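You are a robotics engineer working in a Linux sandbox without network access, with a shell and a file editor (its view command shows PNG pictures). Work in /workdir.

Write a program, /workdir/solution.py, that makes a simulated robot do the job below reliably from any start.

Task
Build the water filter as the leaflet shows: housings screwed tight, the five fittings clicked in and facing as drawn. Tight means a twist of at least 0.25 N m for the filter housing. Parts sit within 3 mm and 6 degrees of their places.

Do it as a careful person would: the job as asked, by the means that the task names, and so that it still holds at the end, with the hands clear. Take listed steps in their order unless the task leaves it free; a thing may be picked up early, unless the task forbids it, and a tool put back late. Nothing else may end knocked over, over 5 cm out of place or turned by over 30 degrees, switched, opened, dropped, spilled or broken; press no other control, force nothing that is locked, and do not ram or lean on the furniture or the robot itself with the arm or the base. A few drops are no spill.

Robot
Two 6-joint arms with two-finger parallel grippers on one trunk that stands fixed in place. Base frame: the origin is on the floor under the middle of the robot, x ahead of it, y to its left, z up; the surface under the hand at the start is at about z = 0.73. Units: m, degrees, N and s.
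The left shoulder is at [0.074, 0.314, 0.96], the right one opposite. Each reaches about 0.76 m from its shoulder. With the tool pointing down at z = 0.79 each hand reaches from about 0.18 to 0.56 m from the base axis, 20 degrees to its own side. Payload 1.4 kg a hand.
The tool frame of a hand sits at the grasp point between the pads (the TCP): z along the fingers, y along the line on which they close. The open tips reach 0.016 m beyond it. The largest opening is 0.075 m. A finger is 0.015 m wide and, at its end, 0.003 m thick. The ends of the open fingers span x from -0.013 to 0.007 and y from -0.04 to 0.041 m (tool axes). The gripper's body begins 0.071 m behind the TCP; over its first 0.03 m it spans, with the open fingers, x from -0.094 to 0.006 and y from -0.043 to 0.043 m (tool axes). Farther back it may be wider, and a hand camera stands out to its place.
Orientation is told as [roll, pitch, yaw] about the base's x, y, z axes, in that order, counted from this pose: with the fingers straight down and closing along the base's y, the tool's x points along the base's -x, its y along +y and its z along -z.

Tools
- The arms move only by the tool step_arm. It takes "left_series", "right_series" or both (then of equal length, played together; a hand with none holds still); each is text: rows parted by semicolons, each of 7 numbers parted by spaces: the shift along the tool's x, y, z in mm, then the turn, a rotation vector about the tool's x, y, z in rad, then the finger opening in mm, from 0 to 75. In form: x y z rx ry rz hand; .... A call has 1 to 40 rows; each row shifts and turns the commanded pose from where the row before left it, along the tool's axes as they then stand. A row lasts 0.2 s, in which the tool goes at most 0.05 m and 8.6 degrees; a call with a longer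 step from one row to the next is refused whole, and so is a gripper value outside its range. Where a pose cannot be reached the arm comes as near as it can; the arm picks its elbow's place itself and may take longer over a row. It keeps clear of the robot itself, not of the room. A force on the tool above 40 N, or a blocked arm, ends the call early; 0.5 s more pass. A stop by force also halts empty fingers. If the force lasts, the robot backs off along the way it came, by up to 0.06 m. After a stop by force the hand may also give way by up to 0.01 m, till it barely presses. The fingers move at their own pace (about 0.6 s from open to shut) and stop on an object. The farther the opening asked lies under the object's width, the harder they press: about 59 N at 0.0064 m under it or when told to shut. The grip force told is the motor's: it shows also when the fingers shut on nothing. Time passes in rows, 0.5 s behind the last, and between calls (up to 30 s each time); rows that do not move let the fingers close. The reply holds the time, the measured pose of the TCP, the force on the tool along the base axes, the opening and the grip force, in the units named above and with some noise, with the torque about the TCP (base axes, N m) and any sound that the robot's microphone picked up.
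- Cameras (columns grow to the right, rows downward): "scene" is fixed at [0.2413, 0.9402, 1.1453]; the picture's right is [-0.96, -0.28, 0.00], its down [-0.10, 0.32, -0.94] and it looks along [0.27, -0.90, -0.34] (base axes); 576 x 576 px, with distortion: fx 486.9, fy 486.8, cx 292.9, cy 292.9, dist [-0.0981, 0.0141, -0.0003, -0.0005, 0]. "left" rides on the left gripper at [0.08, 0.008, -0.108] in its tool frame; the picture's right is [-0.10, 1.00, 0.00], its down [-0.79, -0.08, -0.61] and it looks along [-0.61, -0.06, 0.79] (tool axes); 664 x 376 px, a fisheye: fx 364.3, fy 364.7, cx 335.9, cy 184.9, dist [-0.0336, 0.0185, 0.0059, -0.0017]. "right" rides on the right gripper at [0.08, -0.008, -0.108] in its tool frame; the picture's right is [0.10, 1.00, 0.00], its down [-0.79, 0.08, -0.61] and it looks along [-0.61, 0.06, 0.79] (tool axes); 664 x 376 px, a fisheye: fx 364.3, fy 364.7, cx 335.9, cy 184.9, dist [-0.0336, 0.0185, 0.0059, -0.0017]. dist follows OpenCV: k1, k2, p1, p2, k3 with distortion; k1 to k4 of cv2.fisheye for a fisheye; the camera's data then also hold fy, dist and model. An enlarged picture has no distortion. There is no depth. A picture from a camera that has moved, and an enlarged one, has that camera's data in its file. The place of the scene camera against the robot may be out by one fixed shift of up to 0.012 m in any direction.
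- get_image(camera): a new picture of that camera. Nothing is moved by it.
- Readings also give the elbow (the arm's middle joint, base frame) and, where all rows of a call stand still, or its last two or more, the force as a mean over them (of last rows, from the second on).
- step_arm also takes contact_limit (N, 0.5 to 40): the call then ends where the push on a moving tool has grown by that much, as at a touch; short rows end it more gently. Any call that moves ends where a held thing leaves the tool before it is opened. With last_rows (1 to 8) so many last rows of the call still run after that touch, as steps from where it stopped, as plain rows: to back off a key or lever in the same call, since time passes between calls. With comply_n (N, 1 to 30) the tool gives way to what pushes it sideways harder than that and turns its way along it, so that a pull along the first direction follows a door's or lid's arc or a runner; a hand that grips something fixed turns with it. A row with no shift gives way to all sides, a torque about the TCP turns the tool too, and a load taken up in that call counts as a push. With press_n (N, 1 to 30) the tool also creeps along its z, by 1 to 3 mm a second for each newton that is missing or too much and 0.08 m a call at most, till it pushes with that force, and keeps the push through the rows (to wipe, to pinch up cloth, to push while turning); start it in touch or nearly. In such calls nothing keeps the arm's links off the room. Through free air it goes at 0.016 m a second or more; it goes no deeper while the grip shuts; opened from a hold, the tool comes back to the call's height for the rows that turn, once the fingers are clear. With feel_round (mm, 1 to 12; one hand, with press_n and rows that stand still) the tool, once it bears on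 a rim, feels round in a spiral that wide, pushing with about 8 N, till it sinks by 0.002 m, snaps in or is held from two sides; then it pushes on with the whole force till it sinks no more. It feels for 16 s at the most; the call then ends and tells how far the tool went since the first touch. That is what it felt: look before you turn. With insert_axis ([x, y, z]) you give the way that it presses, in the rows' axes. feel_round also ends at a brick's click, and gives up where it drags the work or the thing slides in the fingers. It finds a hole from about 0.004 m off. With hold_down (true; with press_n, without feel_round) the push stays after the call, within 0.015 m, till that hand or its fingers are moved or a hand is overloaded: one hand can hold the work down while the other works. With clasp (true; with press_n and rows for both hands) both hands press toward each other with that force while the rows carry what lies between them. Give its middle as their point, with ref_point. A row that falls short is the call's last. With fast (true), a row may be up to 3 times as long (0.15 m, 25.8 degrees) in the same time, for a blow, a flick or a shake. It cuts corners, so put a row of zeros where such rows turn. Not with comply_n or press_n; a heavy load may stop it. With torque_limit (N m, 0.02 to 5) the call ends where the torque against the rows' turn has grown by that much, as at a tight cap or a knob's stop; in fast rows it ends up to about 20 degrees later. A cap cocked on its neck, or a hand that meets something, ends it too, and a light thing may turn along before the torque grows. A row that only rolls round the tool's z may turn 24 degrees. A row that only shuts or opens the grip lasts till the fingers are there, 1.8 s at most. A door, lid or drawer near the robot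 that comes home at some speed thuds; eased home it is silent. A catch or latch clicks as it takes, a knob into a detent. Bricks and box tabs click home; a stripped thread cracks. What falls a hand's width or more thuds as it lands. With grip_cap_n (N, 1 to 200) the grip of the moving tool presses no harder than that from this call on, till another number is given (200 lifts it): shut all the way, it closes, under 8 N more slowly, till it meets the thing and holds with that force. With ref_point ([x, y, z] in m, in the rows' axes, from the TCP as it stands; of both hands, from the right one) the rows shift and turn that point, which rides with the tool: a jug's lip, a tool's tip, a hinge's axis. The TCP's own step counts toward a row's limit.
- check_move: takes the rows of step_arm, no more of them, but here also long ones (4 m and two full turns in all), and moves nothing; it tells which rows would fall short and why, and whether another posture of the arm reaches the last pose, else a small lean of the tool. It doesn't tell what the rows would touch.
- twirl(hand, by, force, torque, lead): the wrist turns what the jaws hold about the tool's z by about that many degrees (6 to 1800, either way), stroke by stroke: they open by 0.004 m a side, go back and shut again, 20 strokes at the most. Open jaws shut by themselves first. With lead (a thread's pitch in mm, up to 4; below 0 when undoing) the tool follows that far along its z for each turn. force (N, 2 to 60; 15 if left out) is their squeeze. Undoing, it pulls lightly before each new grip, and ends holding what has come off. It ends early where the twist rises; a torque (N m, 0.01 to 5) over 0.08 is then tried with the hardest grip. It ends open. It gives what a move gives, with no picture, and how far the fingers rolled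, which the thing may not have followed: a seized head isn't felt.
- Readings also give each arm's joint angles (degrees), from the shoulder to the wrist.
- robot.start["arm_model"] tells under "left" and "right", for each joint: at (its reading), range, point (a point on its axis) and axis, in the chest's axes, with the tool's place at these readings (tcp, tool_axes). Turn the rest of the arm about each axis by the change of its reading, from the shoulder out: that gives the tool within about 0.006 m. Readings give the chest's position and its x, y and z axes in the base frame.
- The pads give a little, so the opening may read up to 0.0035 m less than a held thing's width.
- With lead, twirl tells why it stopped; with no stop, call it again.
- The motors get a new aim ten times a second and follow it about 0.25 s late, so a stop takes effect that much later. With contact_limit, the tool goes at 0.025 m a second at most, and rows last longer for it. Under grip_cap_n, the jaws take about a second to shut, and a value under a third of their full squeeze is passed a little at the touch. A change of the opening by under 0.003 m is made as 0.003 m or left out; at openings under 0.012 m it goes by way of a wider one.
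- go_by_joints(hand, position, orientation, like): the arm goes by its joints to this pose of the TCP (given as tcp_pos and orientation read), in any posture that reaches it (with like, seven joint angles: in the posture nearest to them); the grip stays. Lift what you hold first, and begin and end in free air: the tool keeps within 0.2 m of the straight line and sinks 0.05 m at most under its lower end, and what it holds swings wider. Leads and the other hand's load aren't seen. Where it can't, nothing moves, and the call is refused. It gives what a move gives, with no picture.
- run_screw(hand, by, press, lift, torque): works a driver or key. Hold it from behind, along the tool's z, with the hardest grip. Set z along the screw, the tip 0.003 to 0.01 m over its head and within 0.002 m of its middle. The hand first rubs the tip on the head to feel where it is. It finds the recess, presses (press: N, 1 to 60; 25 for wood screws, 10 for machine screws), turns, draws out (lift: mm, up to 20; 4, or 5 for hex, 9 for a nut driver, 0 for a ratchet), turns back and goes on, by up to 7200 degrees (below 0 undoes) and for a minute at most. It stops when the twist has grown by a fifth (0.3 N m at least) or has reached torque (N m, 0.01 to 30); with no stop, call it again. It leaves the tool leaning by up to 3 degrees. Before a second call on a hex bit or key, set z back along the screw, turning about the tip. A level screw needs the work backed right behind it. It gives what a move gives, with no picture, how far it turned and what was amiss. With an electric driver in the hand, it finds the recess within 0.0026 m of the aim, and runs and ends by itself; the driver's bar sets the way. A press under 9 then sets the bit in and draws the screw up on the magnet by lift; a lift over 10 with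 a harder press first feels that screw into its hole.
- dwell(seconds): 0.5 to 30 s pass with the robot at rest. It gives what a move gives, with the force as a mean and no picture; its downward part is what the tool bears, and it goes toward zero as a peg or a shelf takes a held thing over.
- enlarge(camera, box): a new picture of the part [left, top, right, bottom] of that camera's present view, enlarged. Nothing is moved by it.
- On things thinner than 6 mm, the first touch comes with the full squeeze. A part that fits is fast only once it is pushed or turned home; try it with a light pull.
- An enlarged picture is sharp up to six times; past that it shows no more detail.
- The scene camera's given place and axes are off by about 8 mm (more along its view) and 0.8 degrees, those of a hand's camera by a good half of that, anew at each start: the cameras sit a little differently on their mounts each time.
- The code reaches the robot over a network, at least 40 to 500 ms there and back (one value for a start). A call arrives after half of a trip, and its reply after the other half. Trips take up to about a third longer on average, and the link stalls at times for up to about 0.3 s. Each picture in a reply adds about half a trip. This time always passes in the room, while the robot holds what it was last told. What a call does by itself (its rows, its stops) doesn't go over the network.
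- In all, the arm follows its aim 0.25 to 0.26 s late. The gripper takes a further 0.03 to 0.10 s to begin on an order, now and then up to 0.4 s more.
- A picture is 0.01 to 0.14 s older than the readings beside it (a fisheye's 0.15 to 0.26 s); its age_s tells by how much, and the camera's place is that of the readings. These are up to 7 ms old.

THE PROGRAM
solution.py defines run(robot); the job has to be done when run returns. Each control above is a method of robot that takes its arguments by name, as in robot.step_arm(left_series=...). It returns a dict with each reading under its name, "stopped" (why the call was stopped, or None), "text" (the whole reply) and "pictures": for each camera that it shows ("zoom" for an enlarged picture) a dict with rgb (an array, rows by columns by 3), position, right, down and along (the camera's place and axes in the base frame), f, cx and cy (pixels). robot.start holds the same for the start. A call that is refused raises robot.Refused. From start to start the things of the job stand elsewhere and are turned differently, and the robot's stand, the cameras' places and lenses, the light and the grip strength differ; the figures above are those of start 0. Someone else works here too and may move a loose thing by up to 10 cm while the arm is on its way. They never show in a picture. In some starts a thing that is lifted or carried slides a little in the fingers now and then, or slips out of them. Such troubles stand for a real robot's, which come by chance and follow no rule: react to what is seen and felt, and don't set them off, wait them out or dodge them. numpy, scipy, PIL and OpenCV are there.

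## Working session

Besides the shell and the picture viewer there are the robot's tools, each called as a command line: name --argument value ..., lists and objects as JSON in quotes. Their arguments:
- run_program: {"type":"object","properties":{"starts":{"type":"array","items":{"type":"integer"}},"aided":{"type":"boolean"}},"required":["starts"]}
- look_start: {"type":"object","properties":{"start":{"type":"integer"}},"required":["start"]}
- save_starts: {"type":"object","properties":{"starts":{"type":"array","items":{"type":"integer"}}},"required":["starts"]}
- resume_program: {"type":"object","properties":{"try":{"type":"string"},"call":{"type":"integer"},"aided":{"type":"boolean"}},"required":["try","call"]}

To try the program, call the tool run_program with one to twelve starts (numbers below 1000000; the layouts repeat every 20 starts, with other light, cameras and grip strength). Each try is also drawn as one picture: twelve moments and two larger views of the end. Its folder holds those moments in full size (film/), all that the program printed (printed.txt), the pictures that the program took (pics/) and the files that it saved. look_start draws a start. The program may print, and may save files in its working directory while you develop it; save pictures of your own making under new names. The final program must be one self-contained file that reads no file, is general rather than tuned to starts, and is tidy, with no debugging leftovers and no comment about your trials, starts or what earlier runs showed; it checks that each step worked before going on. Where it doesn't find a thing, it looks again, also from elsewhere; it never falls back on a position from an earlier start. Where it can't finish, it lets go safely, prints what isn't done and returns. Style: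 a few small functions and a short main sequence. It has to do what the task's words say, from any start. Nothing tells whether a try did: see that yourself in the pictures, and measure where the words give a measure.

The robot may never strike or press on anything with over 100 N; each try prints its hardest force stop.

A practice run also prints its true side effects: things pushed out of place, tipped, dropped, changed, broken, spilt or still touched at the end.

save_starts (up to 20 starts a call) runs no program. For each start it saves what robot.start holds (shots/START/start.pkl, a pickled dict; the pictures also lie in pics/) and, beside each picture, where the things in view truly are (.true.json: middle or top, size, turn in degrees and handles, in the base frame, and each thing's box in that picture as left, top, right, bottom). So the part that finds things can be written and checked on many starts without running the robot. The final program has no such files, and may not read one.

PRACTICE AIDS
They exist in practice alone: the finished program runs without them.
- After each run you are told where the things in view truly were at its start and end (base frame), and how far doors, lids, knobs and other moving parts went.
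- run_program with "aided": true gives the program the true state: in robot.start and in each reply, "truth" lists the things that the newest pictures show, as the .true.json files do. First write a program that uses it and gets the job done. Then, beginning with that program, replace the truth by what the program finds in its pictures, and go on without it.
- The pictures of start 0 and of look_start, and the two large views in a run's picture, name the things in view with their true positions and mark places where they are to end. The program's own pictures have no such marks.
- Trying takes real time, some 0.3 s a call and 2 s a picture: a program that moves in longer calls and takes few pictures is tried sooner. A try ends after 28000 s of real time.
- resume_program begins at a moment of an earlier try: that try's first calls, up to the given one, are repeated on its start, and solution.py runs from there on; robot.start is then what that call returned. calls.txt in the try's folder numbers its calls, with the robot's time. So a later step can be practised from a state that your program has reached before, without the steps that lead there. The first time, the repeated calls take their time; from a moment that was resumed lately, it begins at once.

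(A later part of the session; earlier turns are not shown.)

```bash
cd /workdir; cat src/s6.py src/s7.py
```

```text
# ---------------------------------------------------------------- taking and leaving


class Missing(Trouble):
    """A part is not where it was thought to be."""


def backed(pose, distance=45):
    """The hand's pose a little above this one and drawn back along the fingers."""
    return raised(pose, 10) @ frame((0, 0, -distance))


def carried_to(part, pose):
    """The hand's pose that brings the part it holds to this pose."""
    return pose @ inverse(part.place)


def height_over(part, pose):
    return part.pose[2, 3] - pose[2, 3]


@dataclass
class Hold:
    """A way to take a part, and how far round from its socket's axes the part is then set down."""
    arm: Arm
    grasp: np.ndarray
    spin: float
    mark: float


def choose_hold(bench, part, goal, rise, spin_cost=0, roll=0):
    """The most comfortable way to take a part and to bring it down onto the goal from a height."""
    kind, start, holds = part.kind, upright(part.pose), [Hold(None, None, 0, -np.inf)]
    cloud, width = bench.surroundings([part, *bench.beneath(part)], [start, goal]), min(OPEN, kind.width + 16)
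    for arm, grip, lean in itertools.product(bench.arms, kind.grips, kind.leans):
        def grasp(heading, roll=0):
            return frame(turn=(0, 0, heading)) @ frame(turn=(roll, 0, 0)) @ hand_pose(grip, lean)

        def marks(headings, poses_for, push=0):
            return {heading: bench.comfort(arm, poses_for(heading), cloud, width, push) for heading in headings}
        takes = marks(kind.headings, lambda heading: [start @ grasp(heading), backed(start @ grasp(heading))])
        if max(takes.values()) > -np.inf:
            sets = marks(HEADINGS if spin_cost < np.inf else kind.headings, lambda heading: [
                raised(goal, share * rise) @ grasp(heading, share * roll) for share in (0, 0.5, 1)], kind.push)
            for first, last in itertools.product(takes, sets):
                mark = takes[first] + sets[last] - (spin_cost if last != first else 0)
                holds.append(Hold(arm, grasp(first), last - first, mark))
    return max(holds, key=lambda hold: hold.mark)


def check_grip(part):
    """Make sure that the fingers are still shut on the part."""
    if abs(part.hand.width - part.kind.width) > 2.5 + 0.08 * part.kind.width:
        part.pass_to(None, STANDING)
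        raise Missing(f"the {part.name} is not in the fingers")


def seize(bench, part, hold):
    """Shut the hand on a part."""
    arm, kind = hold.arm, part.kind
    if arm is None:
        raise Trouble(f"the {part.name} is out of reach")
    bench.park(bench.other(arm))
    arm.opening = min(OPEN, kind.width + kind.gape)
    bench.travel(arm, backed(upright(part.pose) @ hold.grasp))
    bench.observe([arm], [part])
    if part.share < 0.45:
        raise Missing(f"the {part.name} is not where it was")
    arm.settle(upright(part.pose) @ hold.grasp, (2, 2, 1 if kind is RING else 2), 10)
    arm.grip(0, kind.squeeze)
    arm.drive([], 3)
    part.pass_to(arm, kind.held)
    if kind is not RING:
        part.place[1, 3] = inverse(hold.grasp)[1, 3]
    check_grip(part)


def take(bench, part, hold):
    """Lift a part, and measure how it lies in the fingers."""
    seize(bench, part, hold)
    arm, part.home, gripped = hold.arm, upright(part.pose), part.place
    arm.move(raised(arm.pose, 20), pace=4)
    arm.move(raised(arm.pose, 20), pace=8)
    check_grip(part)
    bench.observe([arm], [part])
    if height_over(part, part.home) < 15:
        raise Trouble(f"the {part.name} does not come up")
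    if np.linalg.norm(between(gripped, part.place)[:3]) > 10:
        raise Trouble(f"the {part.name} has slid in the fingers")


def leave(bench, part, pose, spread=SEATED):
    """Let go of a part that rests at about this pose, draw the hand back and look at it."""
    arm = part.hand
    arm.ease()
    part.hand, part.place, part.spread = None, pose, spread
    arm.grip(min(OPEN, part.kind.width + 14))
    arm.move(raised(arm.pose, 10), backed(arm.pose), pace=8)
    bench.observe([arm], [part])


def zigzag(arm, reach):
    """Points that sweep a patch from side to side. They work toward the shoulder: the other way, the wrist digs in."""
    count = np.arange(12 * reach + 7)
    points = np.c_[reach - count / 6, reach * np.sin(np.pi * count / 3 + 0.5), 0 * count]
    return carry(frame(turn=(0, 0, -arm.side * arm.joints[0])), points)


def enter(bench, part, mouth, arms, marks=(), depth=3):
    """Bring a held part down into its socket, which it meets at the pose mouth, by sliding it about on the rim."""
    arm = part.hand
    for reach in (0.5, 2.5, 2.5, 3.5, 3.5, 5, 5):
        arm.lower(carried_to(part, raised(mouth, 8)), 10)
        check_grip(part)
        bench.observe(arms, [part, *marks])
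        offsets = zigzag(arm, reach)
        arm.settle(frame(offsets[0]) @ carried_to(part, raised(mouth, 2.5)), (1.3, 1.3, 2), 8)
        for first in range(0, len(offsets) - 1, 12):
            arm.rub(carried_to(part, raised(mouth, -1.5)), mouth[:3, 3], offsets[first:first + 13], 2.5)
            if height_over(part, mouth) < -depth:
                return arm.ease()
        arm.ease()
        arm.move(raised(arm.pose, 10), pace=4)
    raise Trouble(f"the {part.name} does not go in")


def bring(bench, part, goal, marks=(), watched=True, over=22, depth=3):
    """Carry a held part to a height over the mouth of its socket and start it into it. Returns the arms that see it."""
    arm, mouth = part.hand, raised(goal, part.kind.mouth - part.kind.seat)
    hands = [carried_to(part, raised(mouth, z)) for z in (8, over / 2, over)] + [carried_to(part, goal)]
    bench.travel(arm, carried_to(part, raised(mouth, over)))
    arms = [arm] + (bench.watch(part, raised(mouth, 8), hands + [backed(hands[-1])]) if watched else [])
    check_grip(part)
    bench.observe(arms, [part, *marks])
    if over > 40:
        arm.settle(carried_to(part, raised(mouth, over - 20)), (1.5, 1.5, 3), 16)
        arm.move(carried_to(part, raised(mouth, 26)), pace=5)
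        bench.observe(arms, [part, *marks])
    enter(bench, part, mouth, arms, marks, depth)
    return arms


def sink(part, goal):
    """Let a part down in its socket as far as it goes."""
    arm = part.hand
    arm.move(carried_to(part, raised(goal, -3)), pace=3, free=False)
    for force in (4, 8):
        if height_over(part, goal) > 2.5:
            check_grip(part)
            arm.push(carried_to(part, goal), goal[:3, 3], force)


def check_seated(part, allowed=2.5):
    if part.share < 0.45 or abs(height_over(part, part.goal)) > allowed:
        raise Trouble(f"the {part.name} is not seated")


def put_back(bench, part):
    """Stand a held part where it was taken from."""
    arm = part.hand
    arm.ease()
    if np.linalg.norm(between(part.home, part.pose)[:3]) > 15:
        arm.move(raised(arm.pose, 20), pace=5)
        bench.travel(arm, carried_to(part, raised(part.home, 25)))
        bench.observe([arm], [part])
        if part.kind.push:
            enter(bench, part, raised(part.home, part.kind.mouth), [arm])
        else:
            arm.settle(carried_to(part, raised(part.home, 4)), (1.3, 1.3, 2), 20)
    sink(part, part.home)
    leave(bench, part, part.home, STANDING)


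# ---------------------------------------------------------------- the steps of the leaflet


def fit_ring(bench, part):
    """The ring is barely wider than its collar: hook its free side over the rim, pull it tight and let it fall."""
    hold = choose_hold(bench, part, raised(part.goal, RING.mouth), 25, roll=20)
    take(bench, part, hold)
    arm, heading = hold.arm, yaw_of(hold.grasp)
    collar = turned_by(part.socket, heading + hold.spin)

    def hooked(pull, height, tilt):
        ring = collar @ frame((0, pull - 22.85, RING.mouth + height), (tilt, 0, 0)) @ frame((0, 23.7, 0))
        return carried_to(part, turned_by(ring, -heading))
    bench.travel(arm, hooked(-7, 18, 20))
    for _ in range(6):
        check_grip(part)
        bench.observe([arm], [part])
        arm.settle(hooked(-7, -6, 20), (1, 2.5, 1.5), 22)
        arm.move(hooked(9, -6, 20), pace=3, free=False)
        fingertip = carry(inverse(part.place), FINGERTIP)[2]
        arm.move(hooked(9, -5.5 - fingertip, 7), pace=3, free=False)
        bench.observe([arm], [part])
        aside, ahead = (inverse(collar) @ part.pose)[:2, 3]
        if abs(aside) < 1.8 and 0.2 < ahead < 4:
            leave(bench, part, part.goal, FIXED)
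            return press_ring(bench, part, arm, collar)
        arm.move(hooked(-3, 8, 12), hooked(-7, 18, 20), pace=6)
    raise Trouble(f"the {part.name} does not go over its collar")


def ring_is_down(part, picture):
    """Whether the picture is dark all round the collar's foot."""
    def brightness(radius):
        points = carry(part.goal, Shape().circle(radius, 2).edges[:, :3])
        colours, shown = picture.colours(points)
        return colours[shown & ~BASE.shape.hides(points, picture.pose[:3, 3], 1)].max(1)
    foot, beside = brightness(27.8), brightness(37)
    return min(len(foot), len(beside)) > 12 and np.mean(foot < 0.35 * np.median(beside)) > 0.9


def press_ring(bench, part, arm, collar):
    """A falling ring may wedge at a slant: press it down with the fingers astride the collar."""
    arm.opening = 50.5
    for turn in (0, 0, 25, -25):
        astride = turned_by(collar, turn) @ hand_pose((0, 0, 0), 32) @ frame(-FINGERTIP)
        arm.settle(raised(astride, 22), (2.5, 1.2, 3), 14)
        arm.move(raised(astride, 3), pace=3, free=False)
        arm.move(raised(astride, 22), backed(raised(astride, 12)), pace=6)
        if ring_is_down(part, *bench.observe([arm])):
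            return
    raise Trouble(f"the {part.name} is not seated")


def fit_on_peg(bench, part):
    """Stand a cartridge on its spigot, or a cap on its cartridge."""
    marks, goal = [other for other in bench.beneath(part) if other.kind is not RING], part.goal
    for cartridge in marks:
        goal = frame((*carry(cartridge.pose, (0, 0, 100))[:2], part.kind.seat))
    hold = choose_hold(bench, part, goal, 40)
    take(bench, part, hold)
    goal = turned_by(goal, hold.spin)
    bring(bench, part, goal, marks, watched=False)
    sink(part, goal)
    leave(bench, part, goal)
    check_seated(part)


def landmarks(bench, part):
    """The cartridges and housings on the other collars: they stay in view where the base is hidden."""
    tallest = {}
    for other in sorted(bench.parts, key=lambda other: other.shape.skin[:, 2].max()):
        if other is not part and other.spread == SEATED and other.kind.stands == BOARD:
            tallest[round(other.pose[1, 3] / 85)] = other
    return [other for other in tallest.values() if other not in bench.beneath(part) or part.kind is BRACE]


def fit_housing(bench, part):
    """Lower a housing over its cartridge onto the start of its thread."""
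    hold = choose_hold(bench, part, raised(part.goal, 5), 120)
    take(bench, part, hold)
    goal = turned_by(part.goal, hold.spin)
    bring(bench, part, goal, landmarks(bench, part), over=116, depth=1.3)
    hold.arm.push(carried_to(part, raised(goal, 6)), goal[:3, 3], 5)
    leave(bench, part, raised(goal, 7))
    if part.share < 0.45 or height_over(part, goal) > 9:
        raise Trouble(f"the {part.name} is not on its thread")


def choose_stroke(bench, part):
    """The arm, the lean and the headings with which a housing can be turned farthest in one stroke."""
    cloud, strokes = bench.cloud([part, *bench.beneath(part)]), []
    for arm, lean in itertools.product(bench.arms, (46, 52, 58)):
        def free(heading):
            pose = screwing_pose(part, lean, heading)
            return leeway(arm.joints_for(pose)) > 17 and bench.room(pose, cloud, 68) > 9
        runs = [list(run) for fits, run in itertools.groupby(range(90, -91, -5), free) if fits]
        strokes += [(arm, lean, run) for run in runs]
    if not strokes:
        raise Trouble(f"the {part.name} is out of reach")
    arm, lean, run = max(strokes, key=lambda stroke: len(stroke[2]))
    return arm, lean, run[max(0, len(run) - 21) // 2:][:21]


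def screwing_pose(part, lean, heading):
    return turned_by(part.socket, heading) @ hand_pose((-3, 0, 111), lean)


def tighten(bench, part):
    """Screw a housing down, stroke by stroke, till the twist has risen by well over 0.25 N m.
    The squeeze is kept so low that the pads slip before the thread comes to harm."""
    arm, lean, headings = choose_stroke(bench, part)
    first, last, heading = headings[0], headings[-1], headings[len(headings) // 2]

    def swing(start, end, down=0):
        steps = np.linspace(start, end, 2 + int(abs(end - start) / 8))[1:]
        arm.move(*[raised(screwing_pose(part, lean, step), -down) for step in steps], pace=45, free=not down)
        return arm.reply[f"{arm.name}_moment"][2]
    bench.park(bench.other(arm))
    arm.opening = 68
    bench.travel(arm, backed(screwing_pose(part, lean, heading)))
    bench.observe([arm], [part, *landmarks(bench, part)])
    arm.move(screwing_pose(part, lean, heading), pace=8)
    idle, turned, twist, squeeze = [], 0, 0, 21
    while twist < 0.4 and turned < 1700 and squeeze < 50:
        swing(heading, first)
        arm.grip(0, squeeze)
        heading, slips = first, 0
        while heading > last and twist < 0.4 and slips < 6:
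            step = min(heading - last, 3 if twist > 0.13 else 20 if turned > 800 else 100)
            reading = swing(heading, heading - step, down=2)
            twist = reading - np.median(idle) if idle else 0
            if twist < 0.13:
                idle.append(reading)
            else:
                slips += 1
            heading, turned = heading - step, turned + step
        squeeze += 7 * (slips == 6)
        arm.ease()
        arm.grip(66)
    arm.move(backed(arm.pose), pace=8)
    part.place = part.goal
    bench.observe([arm], [part, *landmarks(bench, part)])
    if twist < 0.4:
        raise Trouble(f"the {part.name} does not get tight")
    check_seated(part)


def fit_brace(bench, part):
    """The pegs are at the edge of the arms' reach, so the brace goes on tipped a little toward the robot."""
    goal = part.goal @ frame(turn=(0, -9, 0))
    part.place = turned_by(part.place, 180 * round(-yaw_of(part.place) / 180))
    hold = choose_hold(bench, part, goal, 30, spin_cost=np.inf)
    take(bench, part, hold)
    bring(bench, part, goal, landmarks(bench, part), over=18)
    sink(part, raised(part.goal @ frame(turn=(0, -5, 0)), 2))
    leave(bench, part, part.goal)
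    check_seated(part)


def start_fitting(bench, part):
    """Stand a fitting in its port. It stays in the hand unless it had to be brought turned aside."""
    hold = choose_hold(bench, part, part.goal, 35, spin_cost=15)
    take(bench, part, hold)
    goal = turned_by(part.goal, hold.spin)
    bring(bench, part, goal)
    part.home = raised(goal, 2.5)
    hold.arm.push(carried_to(part, part.home), goal[:3, 3], 4)
    if hold.spin:
        leave(bench, part, part.home)


def turn_square(bench, part):
    """Take hold of a fitting that stands in its port and turn it to face as drawn."""
    part.kind, goal = part.kind.in_port or part.kind, raised(part.goal, height_over(part, part.goal))
    seize(bench, part, choose_hold(bench, part, goal, 0, spin_cost=np.inf))
    part.hand.move(carried_to(part, goal), pace=12, free=False)


def click_in(bench, part):
    """Push a fitting harder and harder till it is heard to click."""
    for force in (10, 24, 28, 32, 36, 38, 38):
        if not part.hand:
            turn_square(bench, part)
        check_grip(part)
        arm = part.hand
        if arm.push(carried_to(part, raised(part.goal, 2)), part.goal[:3, 3], force):
            return leave(bench, part, part.goal)
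        if arm.adrift:
            leave(bench, part, raised(part.goal, 2))
    raise Trouble(f"the {part.name} does not click in")


def face(bench, part):
    """Make sure that a fitting is down in its port and faces as drawn."""
    for _ in range(3):
        if part.share > 0.45 and abs(yaw_of(part.pose)) < 3.5:
            return check_seated(part, 3)
        turn_square(bench, part)
        leave(bench, part, part.goal)
    raise Trouble(f"the {part.name} does not face as drawn")


def face_by_touch(bench, part):
    """Chrome mirrors false edges, so the tap's facing is felt and set with its spout between the pads."""
    part.kind = SPOUT
    hold = choose_hold(bench, part, part.goal, 0, spin_cost=np.inf)
    seize(bench, part, hold)
    arm, aim = hold.arm, hold.arm.pose
    for _ in range(20):
        aside = arm.pose[0, 3] - part.goal[0, 3]
        if abs(aside) < 1.6:
            break
        aim = frame((-np.sign(aside) * np.clip(abs(aside), 3, 8), 0, 0)) @ aim
        arm.move(aim, pace=20, free=False)
    leave(bench, part, part.goal)
    if abs(aside) > 3:
        raise Trouble(f"the {part.name} does not face as drawn")


# ---------------------------------------------------------------- the job


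def clear_hands(bench):
    """Put down what is held, open the fingers and take both hands away."""
    for arm in bench.arms:
        for part in bench.load(arm):
            with suppress(Trouble):
                put_back(bench, part)
            part.pass_to(None, STANDING)
        with suppress(Trouble):
            arm.ease()
            arm.grip(min(OPEN, arm.width + 14))
            arm.move(raised(arm.pose, 20), pace=5)
    for arm in bench.arms:
        bench.park(arm)


def do(bench, step, part):
    """Do a step, with up to three fresh beginnings."""
    for left in (3, 2, 1, 0):
        try:
            return step(bench, part)
        except Trouble as trouble:
            if not left:
                raise
            print(f"Trying again: {trouble}.")
            clear_hands(bench)
            if isinstance(trouble, Missing):
                search(bench, [part])


def parts_of_the_kit():
    """All parts by name, those that are easiest to find first."""
    parts = [Part(f"{name} {k + 1}", kind) for name, kind in (("housing", HOUSING), ("cap", CAP)) for k in range(3)]
    parts += [Part(f"{name} cartridge", replace(CARTRIDGE, paint=paint), COLLARS[k])
              for name, paint, k in (("resin", ORANGE, 2), ("carbon", BLACK, 1), ("sediment", CREAM, 0))]
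    parts += [Part(f"ring {k + 1}", RING) for k in range(3)] + [Part("brace", BRACE, COLLARS[1])]
    parts += [Part(name, kind, PORTS[k]) for name, kind, k in
              (("drain", DRAIN, 2), ("valve", VALVE, 3), ("gauge", GAUGE, 1), ("tap", TAP, 4), ("elbow", ELBOW, 0))]
    return {part.name: part for part in parts}


def share_out(parts):
    """Give each of the parts that are alike a collar."""
    for kind in (RING, CAP):
        alike = sorted((part for part in parts if part.kind is kind), key=lambda part: part.pose[1, 3])
        for part, collar in zip(alike, COLLARS):
            part.socket = collar
    outer, middle, inner = sorted((part for part in parts if part.kind is HOUSING), key=lambda part: part.pose[1, 3])
    outer.socket, inner.socket, middle.socket = COLLARS


def steps_of_the_leaflet(parts):
    def in_turn(word):
        return sorted((part for part in parts.values() if word in part.name), key=lambda part: -part.socket[1, 3])
    steps = [(fit_ring, part) for part in in_turn("ring")]
    steps += [(fit_on_peg, part) for part in in_turn("cartridge") + in_turn("cap")]
    steps += [(step, part) for part in in_turn("housing") for step in (fit_housing, tighten)]
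    steps += [(fit_brace, parts["brace"])]
    for name in ("drain", "valve", "gauge", "elbow", "tap"):
        steps += [(step, parts[name]) for step in (start_fitting, click_in, face_by_touch if name == "tap" else face)]
    return steps


def run(robot):
    bench, parts = Bench(robot), parts_of_the_kit()
    steps = [(None, part) for part in parts.values()]
    try:
        search(bench, list(parts.values()))
        share_out(parts.values())
        steps = steps_of_the_leaflet(parts)
        while steps:
            do(bench, *steps[0])
            steps.pop(0)
        print("The filter is built.")
    except (Trouble, robot.Refused) as trouble:
        print(f"Given up: {trouble}. Not fitted: {', '.join(dict.fromkeys(part.name for _, part in steps))}.")
    with suppress(Trouble, robot.Refused):
        clear_hands(bench)
```

```bash
cd /workdir; cat dev/e24.py; cat dev/mk.sh; cat dev/sum.sh
```

```text
def trial(robot):
    global DRAG
    b=Bench(robot);P=known(b);parts=b.parts;b.parts=[];look_round(b,VIEWS[:3]);b.parts=parts;rng=np.random.default_rng(int(robot.start['left_tcp_pos'][0]*1e4))
    for n in('valve','gauge','elbow','tap'):
      try:
        p=P[n];hold=choose_hold(b,p,p.goal,35,spin_cost=15);take(b,p,hold);a=hold.arm;goal=turned_by(p.goal,hold.spin);mouth=raised(goal,14)
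        arms=bring(b,p,goal);a.move(raised(a.pose,18),pace=4)
        for k in range(12):
            depth,N,DRAG=((1.5,2.5,.5),(.7,2.5,.5),(1.5,1.6,.7))[k%3]
            a.lower(carried_to(p,raised(mouth,8)),10)
            if k%3==0:b.observe(arms,[p])
            m=frame((*rng.uniform(-1.5,1.5,2),0))@mouth;off=zigzag(a,2.5);H=frame(turn=(0,0,-a.side*a.joints[0]));out=[]
            a.settle(frame(off[0])@carried_to(p,raised(m,2.5)),(1.3,1.3,2),8);ok=0
            for f in range(0,len(off)-1,12):
                a.rub(carried_to(p,raised(m,-depth)),m[:3,3],off[f:f+13],N);out.append(f1(carry(inverse(H),carry(p.pose,(0,0,-14))-carry(m,(0,0,-14)))))
                if height_over(p,m)<-3:ok=1;break
            print('ZZ',n,k%3,ok,'off',f1(carry(inverse(H),mouth[:3,3]-m[:3,3])[:2]),*out);a.ease();a.move(raised(a.pose,18 if ok else 10),pace=4)
        DRAG=.5;enter(b,p,mouth,arms);p.home=raised(goal,2.5);a.push(carried_to(p,p.home),goal[:3,3],4)
        if hold.spin:leave(b,p,p.home)
        if n=='tap':do(b,click_in,p);do(b,face_by_touch,p)
        elif p.hand:leave(b,p,p.home)
      except Trouble as t:print('GAVE UP',t);clear_hands(b)
    a=b.right;b.park(b.left);a.opening=OPEN
    for x,y,z,l,h in[(-70,-30,170,5,0),(-50,-130,150,15,60),(-110,-60,100,35,20)]:
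        try:b.travel(a,P['tap'].goal@hand_pose((x,y,z),l,h));b.observe([a])
        except Trouble as t:print('VIEW',x,t)
#!/bin/bash
cd /workdir; cat src/s[1-9].py dev/hooks.py dev/common.py dev/trace.py "$@" > solution.py; OMP_NUM_THREADS=1 python3 -c "import solution"
#!/bin/bash
# per step: observations before entering / rubs, snap force, true yaw at leave
for d in /workdir/runs/$1*; do echo ${d##*/} $(awk '/^STEP (start|fit_)/{if(s&&(e>1||r>3))printf "%s:%d/%d ",s,e,r; s=$2;sub(/.*_/,"",s);e=0;r=0} / enter /{e++} /rub/{r++} /push.*snap/{printf "F%d ",-$3} END{if(e>1||r>3)printf "%s:%d/%d",s,e,r}' $d/out.txt) $(tail -1 $d/out.txt); grep -E '^(Trying|Given|GAVE|FINAL|VIEW|Traceback)|Error|stopped' $d/out.txt | cut -c1-${2:-130}; done
```

```bash
cd /workdir; cat dev/trace.py dev/hooks.py dev/common.py | cut -c1-220; grep -n "ZZ tap" runs/044_start2/out.txt | tail -1; awk '/ZZ tap/{n=NR} {l[NR]=$0} END{for(i=n;i<=NR;i++)print l[i]}' runs/044_start2/out.txt | cut -c1-170 | head -90
```

```text
import sys,functools
SPY=[];OBS=[]
def _wrap():
    global ring_is_down,_obs,choose_hold,choose_stroke,do,locate,find_base,run,_run
    _obs=obs=Bench.observe
    def observe(b,arms,parts=(),**k):
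        st=state(b);A=[a.pose for a in arms];Q=[p.place for p in parts];pics=obs(b,arms,parts,**k);tag=sys._getframe(1).f_code.co_name
        print(' %d %s b%.2f'%(arms[0].robot.n,tag,b.base.share),*[f1(between(P,a.pose)[:3]) for P,a in zip(A,arms)],*['%s %.2f d%s at%s %s'%(p.name[:9],p.share,f1(between(q,p.place)[:3]),f1(pv(p.pose)),tr(b,p) or'') for 
        for a,pic in zip(arms,pics):snap(a.robot,pic,(parts[0].name[:9] if parts else '')+'_'+tag+'_'+a.name[0],[(p.edges_in(pic,b.blockers(p,a)),p.pose) for p in[b.base,*parts]])
        OBS.append(dict(st=st,tag=tag,arms=[a.name for a in arms],parts=[p.name for p in parts],truth=arms[0].robot.truth,data=[{k:v for k,v in p.data.items() if k!='rgb'} for p in pics],png=[cv2.imencode('.png',np.ascon
        return pics
    Bench.observe=observe
    mv=Arm.move
    def move(a,*g,**k):
        mv(a,*g,**k);tag=sys._getframe(1).f_code.co_name
        if k.get('free')==False:print('    ~',a.robot.n,tag,'%.0f'%yaw_of(g[-1]),f1(between(g[-1],a.pose)[:3]),'M',a.reply[a.name+'_moment'][2],'w%.1f'%a.width)
    Arm.move=move
    rb=Arm.rub
    def rub(a,P,*g):
        rb(a,P,*g);print('    rub',a.robot.n,f1(between(P,a.pose)))
    Arm.rub=rub
    pu=Arm.push
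    def push(a,P,pt,F):
        h=pu(a,P,pt,F);print('    push',a.robot.n,-F,f1(between(P,a.pose)),'snap'*h);return h
    Arm.push=push
    wa=Bench.watch
    def watch(b,*a):
        r=wa(b,*a);print('  eye',f1(r[0].pose[:3,3]) if r else 'NONE');return r
    Bench.watch=watch
    ch,cs,d,lo,fb=choose_hold,choose_stroke,do,locate,find_base
    def choose_hold(b,part,*a,**k):
        h=ch(b,part,*a,**k)
        if h.arm:print('HOLD',part.name,h.arm.name,'z %.0f lean %.0f head %.0f spin %.0f mark %.1f'%(h.grasp[2,3],np.degrees(np.arccos(-h.grasp[2,2])),yaw_of(h.grasp),h.spin,h.mark))
        return h
    def choose_stroke(b,part):
        r=cs(b,part);print('STROKE',r[0].name,r[1],r[2][0],r[2][-1]);return r
    def do(b,step,part):
        r=b.left.robot;tag='%s_%s'%(step.__name__,part.name.replace(' ',''))
        b.left.drive([],1);save(b,tag);print('STEP',tag,'call',r.n,'t%.0f cpu%.0f'%(b.left.reply['clock'],time.process_time()))
        return d(b,step,part)
    def locate(b,part,pics,sl):
        lo(b,part,pics,sl);print('  found',part.name,'%.2f'%part.share,f1(pv(part.pose)[[0,1,5]]+(*O[:2],0)) if part.place is not None else 'NO')
    def find_base(b,a):
        fb(b,a);print('  base',a.name,a.placed,'%.2f'%b.base.share,f1(a.errors[:12]))
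    rd=ring_is_down
    def ring_is_down(part,pic):
        r=rd(part,pic);print('    down',r,tr(None,part) if 0 else truth(SPY[0],'sealing',part.pose[:3,3]+O));return r
    _run=run
    def run(robot,f=None):
        robot=Spy(robot);SPY[:]=[robot]
        try:(f or (globals().get('trial') or (carry_on if robot.start['clock']>1 else _run)))(robot)
        except Exception:print(traceback.format_exc())
        print('END t%.0f cpu%.0f'%(robot.last.get('clock',0),time.process_time()));pickle.dump(LOG,open('log.pkl','wb'));pickle.dump(OBS,open('obs.pkl','wb'))
_wrap()
# ---- development hooks
import os,pickle,time,base64,zlib,traceback
np.set_printoptions(precision=2,suppress=True,linewidth=220)
LOG=[]
class Spy:
    def __init__(s,robot):s.r=robot;s.start=dict(robot.start,pictures=robot.start.get('pictures') or pickle.load(open('/workdir/shots/7/start.pkl','rb'))['pictures']);s.Refused=robot.Refused;s.n=0;s.last=robot.start;s.tr
    def __getattr__(s,k):
        f=getattr(s.r,k)
        def g(**a):
            r=f(**a);s.n+=1;s.last=r
            if r.get('truth'):s.truth=r['truth']
            extra={k2:v for k2,v in r.items() if k2 not in('pictures','truth','text','stopped','clock','taken','stops so far') and not k2.startswith(('left_','right_','chest','left joints','right joints')) }
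            if extra or r.get('stopped'):print('  #',s.n,(r.get('stopped') or '')[:70],str(extra)[:260])
            LOG.append(dict(n=s.n,call=k,args=a,r={k2:v for k2,v in r.items() if k2 not in('pictures','text')}))
            return r
        return g
def truth(robot,name,near):
    c=[t for t in robot.truth or[] if name in t['name']]
    if not c:return None
    t=min(c,key=lambda t:np.linalg.norm(np.array(t['centre'])*1000-near))
    return 'T%d,%d,%d/%s/%s'%(*(np.array(t['centre'])*1000-O).round(),t.get('yaw'),t.get('tilt'))
def snap(robot,picture,tag,sets=()):
    im=cv2.resize(np.ascontiguousarray(picture.data['rgb']),None,fx=2,fy=2,interpolation=cv2.INTER_CUBIC)
    cols=[(255,0,255),(0,255,255),(255,255,0),(255,0,0),(0,255,0)]
    for i,(e,pose) in enumerate(sets):
        for u in picture.project(carry(inverse(picture.pose)@pose,e[:,:3])):cv2.circle(im,tuple(np.round(((u+.5)*2-.5)*16).astype(int).tolist()),12,cols[i%5],-1,cv2.LINE_AA,4)
    cv2.imwrite('v%04d_%s.jpg'%(robot.n,tag.replace(' ','_')),im[::-1,::-1,::-1],[1,88])

import builtins
_OUT=open('out.txt','w') if not os.path.exists('solution.py') or not os.path.exists('src') else None
def print(*a,**k):
    if _OUT:builtins.print(*a,file=_OUT,flush=True)
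    else:builtins.print(*a,**k)
O=np.array([532.5,55,775])
def known(b):
    P=parts_of_the_kit();at={'ring':[(395,y,753) for y in(267,345,423)],'cap':[(495,y,745) for y in(265,345,425)],'housing':[(595,y,745) for y in(-155,-240,-325)]}
    for n,ps in at.items():
        for k,p in enumerate(ps):P['%s %d'%(n,k+1)].place=frame(p-O)
    for n,p in(('sediment cartridge',(595,345,745)),('carbon cartridge',(595,425,745)),('resin cartridge',(595,265,745)),('brace',(380,55,745)),('gauge',(385,-265,761)),('drain',(385,-140,761)),('valve',(385,-200,761)),(
    b.parts=list(P.values());share_out(b.parts);return P
def save(b,tag):pickle.dump(state(b),open('state_%s.pkl'%tag,'wb'))
def state(b):
    r=b.left.robot
    return dict(arms=[{k:v for k,v in a.__dict__.items() if k not in('robot','lens','reply','picture')} for a in b.arms],parts={p.name:{k:(v.name if isinstance(v,Arm) else v) for k,v in p.__dict__.items() if k not in('ki
def load(b,path):
    st=pickle.load(open('/workdir/runs/'+path,'rb'));P=known(b);b.left.robot.n=st['n']
    for a,d in zip(b.arms,st['arms']):a.__dict__.update(d)
    if 'base' in st:
        for a in b.arms:a.errors=a.errors-np.r_[O,np.zeros(21)];a.adrift=False;a.placed=a is b.left
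        for n,d in st['parts'].items():
            if n[:3] in('rin','cap','sed','car','res'):
                p=P[n[:-1]+' %d'%(int(n[-1])+1) if n[-1].isdigit() else n+' cartridge'];p.place=frame(-O)@d['place'] if n[:3]!='rin' else p.goal;p.spread=SEATED
        return P
    for p in b.parts:
        p.__dict__.update(st['parts'][p.name])
        if p.hand:p.hand=getattr(b,p.hand)
    return P
TN={'tap':'spout','rin':'sealing','sed':'sediment','car':'carbon','res':'resin','cap':'cap','hou':'housing','bra':'brace','gau':'gauge','dra':'drain','elb':'elbow','val':'valve'}
def tr(b,part):return truth(b.left.robot,TN[part.name[:3]],part.pose[:3,3]+O)
def f1(v):return '['+' '.join('%.1f'%x for x in v)+']'
def pv(P):return between(np.eye(4),P)
def auto(robot):
    import glob,re
    c=[]
    for f in glob.glob('/workdir/runs/*/out.txt'):
        for tag,t in re.findall(r'STEP (\S+) call \d+ t(\d+)',open(f).read()):
            if abs(int(t)-robot.start['clock'])<2.5:
                p=f.split('/')[-2]+'/state_%s.pkl'%tag;st=pickle.load(open('/workdir/runs/'+p,'rb'))
                c.append((sum(np.abs(d['joints']-np.delete(robot.start[d['name']+'_joint angles'],2)).sum() for d in st['arms']),p,tag))
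    e,p,tag=min(c);print('RESUME',p,'%.1f'%e);b=Bench(robot);P=load(b,p)
    steps=steps_of_the_leaflet(P);k=['%s_%s'%(s.__name__,q.name.replace(' ','')) for s,q in steps].index(tag)
    return b,P,steps[k:]
def carry_on(robot):
    b,P,steps=auto(robot)
    for s,p in steps[:globals().get('NSTEPS')]:
        try:do(b,s,p)
        except Trouble as t:print('GAVE UP',t);clear_hands(b)
    clear_hands(b)
188:ZZ tap 2 0 off [-0.3 -0.1] [1.0 4.2 0.1] [0.5 -0.0 -0.7] [-0.3 -1.6 -1.3]
ZZ tap 2 0 off [-0.3 -0.1] [1.0 4.2 0.1] [0.5 -0.0 -0.7] [-0.3 -1.6 -1.3]
 520 enter b0.88 [-0.4 0.9 -0.2] [-0.1 -0.4 0.1] tap 0.73 d[0.1 0.5 -0.6] at[-46.0 -121.9 20.8 0.2 -1.0 2.7]  w10.8
    rub 523 [-1.3 -2.3 1.6 -0.4 0.0 -0.3]
 528 enter b0.87 [0.7 -1.2 -0.2] [-0.0 -0.1 0.0] tap 0.70 d[0.0 -0.5 0.4] at[-45.2 -122.8 21.8 -0.3 0.9 -2.8]  w10.8
    rub 531 [0.7 -0.5 0.3 0.3 0.0 -0.4]
    rub 532 [0.7 -1.1 0.0 0.5 -0.4 -0.7]
    rub 533 [0.4 -1.4 -0.1 0.9 -0.5 -0.8]
 539 enter b0.87 [0.4 -0.4 -0.0] [-0.0 -0.0 0.0] tap 0.74 d[-0.4 0.2 0.6] at[-46.5 -123.2 21.0 -0.2 -1.0 2.7]  w10.8
    rub 542 [1.0 0.4 0.7 0.3 -0.1 -0.2]
    rub 543 [1.6 -1.1 -0.4 0.5 -0.5 -0.6]
    rub 544 [1.0 -1.9 -0.3 0.7 -0.9 -0.7]
 549 enter b0.88 [0.6 -1.2 -0.3] [-0.0 -0.0 0.0] tap 0.76 d[38.3 -1.0 28.1] at[-43.0 -122.0 -24.4 -1.5 -1.1 -0.9]  w10.8
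    rub 552 [-10.8 2.7 -10.7 -0.3 2.7 0.9]
    push 555 -4 [-4.3 -1.5 -6.1 -0.8 1.4 0.5] 
STEP click_in_tap call 556 t1214 cpu56
    push 558 -10 [-5.2 -2.1 -10.0 -1.1 1.6 0.6] 
    push 561 -24 [-5.9 -4.2 -11.3 -1.1 2.1 0.7] 
    push 563 -28 [-5.4 -5.3 -10.2 -1.2 1.9 0.2] 
    push 565 -32 [-5.3 -4.0 -10.5 -1.2 2.0 0.3] 
    push 567 -36 [-3.5 -4.2 -10.8 -0.9 1.9 0.3] 
    push 569 -38 [-5.1 -2.5 -9.1 -1.0 1.9 0.4] 
    push 572 -38 [-4.9 -6.1 -12.2 -1.4 2.1 0.0] 
Trying again: the tap does not click in.
 579 put_back b0.88 [-0.9 0.7 0.1] tap 0.59 d[19.1 -4.3 14.7] at[-49.5 -127.7 1.9 -2.0 1.6 -0.8]  w10.8
 581 enter b0.80 [-0.7 1.0 -0.2] tap 0.46 d[-3.9 3.3 4.8] at[-38.7 -121.3 24.8 1.3 -2.0 -0.1]  w10.8
    rub 583 [-14.2 -2.1 -8.6 -0.8 3.6 1.2]
    ~ 585 sink -23 [0.4 0.1 1.1] M 0.02 w10.8
 589 leave b0.92 [1.0 -1.1 0.2] tap 0.24 d[-1.1 -0.4 -0.0] at[-46.6 -122.4 2.5 0.0 -0.1 -5.6]  w25.7
HOLD tap right z 42 lean 55 head -20 spin 0 mark -14.7
 597 seize b0.90 [-1.0 1.4 -0.2] tap 0.24 d[1.1 3.1 0.3] at[-45.5 -119.3 2.8 -0.0 -0.1 -8.7]  w31.9
Trying again: the tap is not where it was.
 606 look_round b0.83 [1.7 1.9 0.6] w75.0
 608 look_round b0.79 [0.2 3.1 -0.4] w75.0
 610 look_round b0.84 [-0.7 2.5 -0.4] w75.0
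 612 look_round b0.87 [-0.5 2.0 0.2] w75.0
 614 look_round b0.88 [0.0 1.9 -0.1] w75.0
 616 look_round b0.87 [2.2 -0.7 0.4] w45.8
 618 look_round b0.85 [-2.0 1.4 0.7] w45.8
 620 look_round b0.82 [-0.6 0.2 -0.4] w45.8
 622 look_round b0.87 [-1.6 -0.5 1.0] w45.8
 624 look_round b0.89 [-0.4 1.1 0.6] w45.8
  found tap 0.62 NO
  found tap 0.62 NO
  found tap 0.62 NO
 627 look_round b0.86 [-0.7 -0.7 0.6] w75.0
 629 look_round b0.88 [-0.0 0.8 -0.1] w75.0
 631 look_round b0.77 [-2.0 1.4 -2.4] w75.0
 633 look_round b0.82 [0.5 0.3 0.6] w75.0
 636 look_round b0.90 [-0.1 -0.8 1.0] w45.8
 638 look_round b0.93 [0.5 1.4 0.7] w45.8
 640 look_round b0.95 [-1.4 1.5 -0.9] w45.8
 642 look_round b0.90 [2.1 -0.0 0.7] w45.8
  found tap 0.62 NO
  found tap 0.62 NO
  found tap 0.62 NO
GAVE UP not found: tap
 653 trial b0.88 [-0.4 -0.9 1.0] w74.7
 655 trial b0.86 [-1.8 0.4 -0.3] w74.7
 657 trial b0.87 [-0.1 0.5 0.6] w74.7
END t0 cpu402
```

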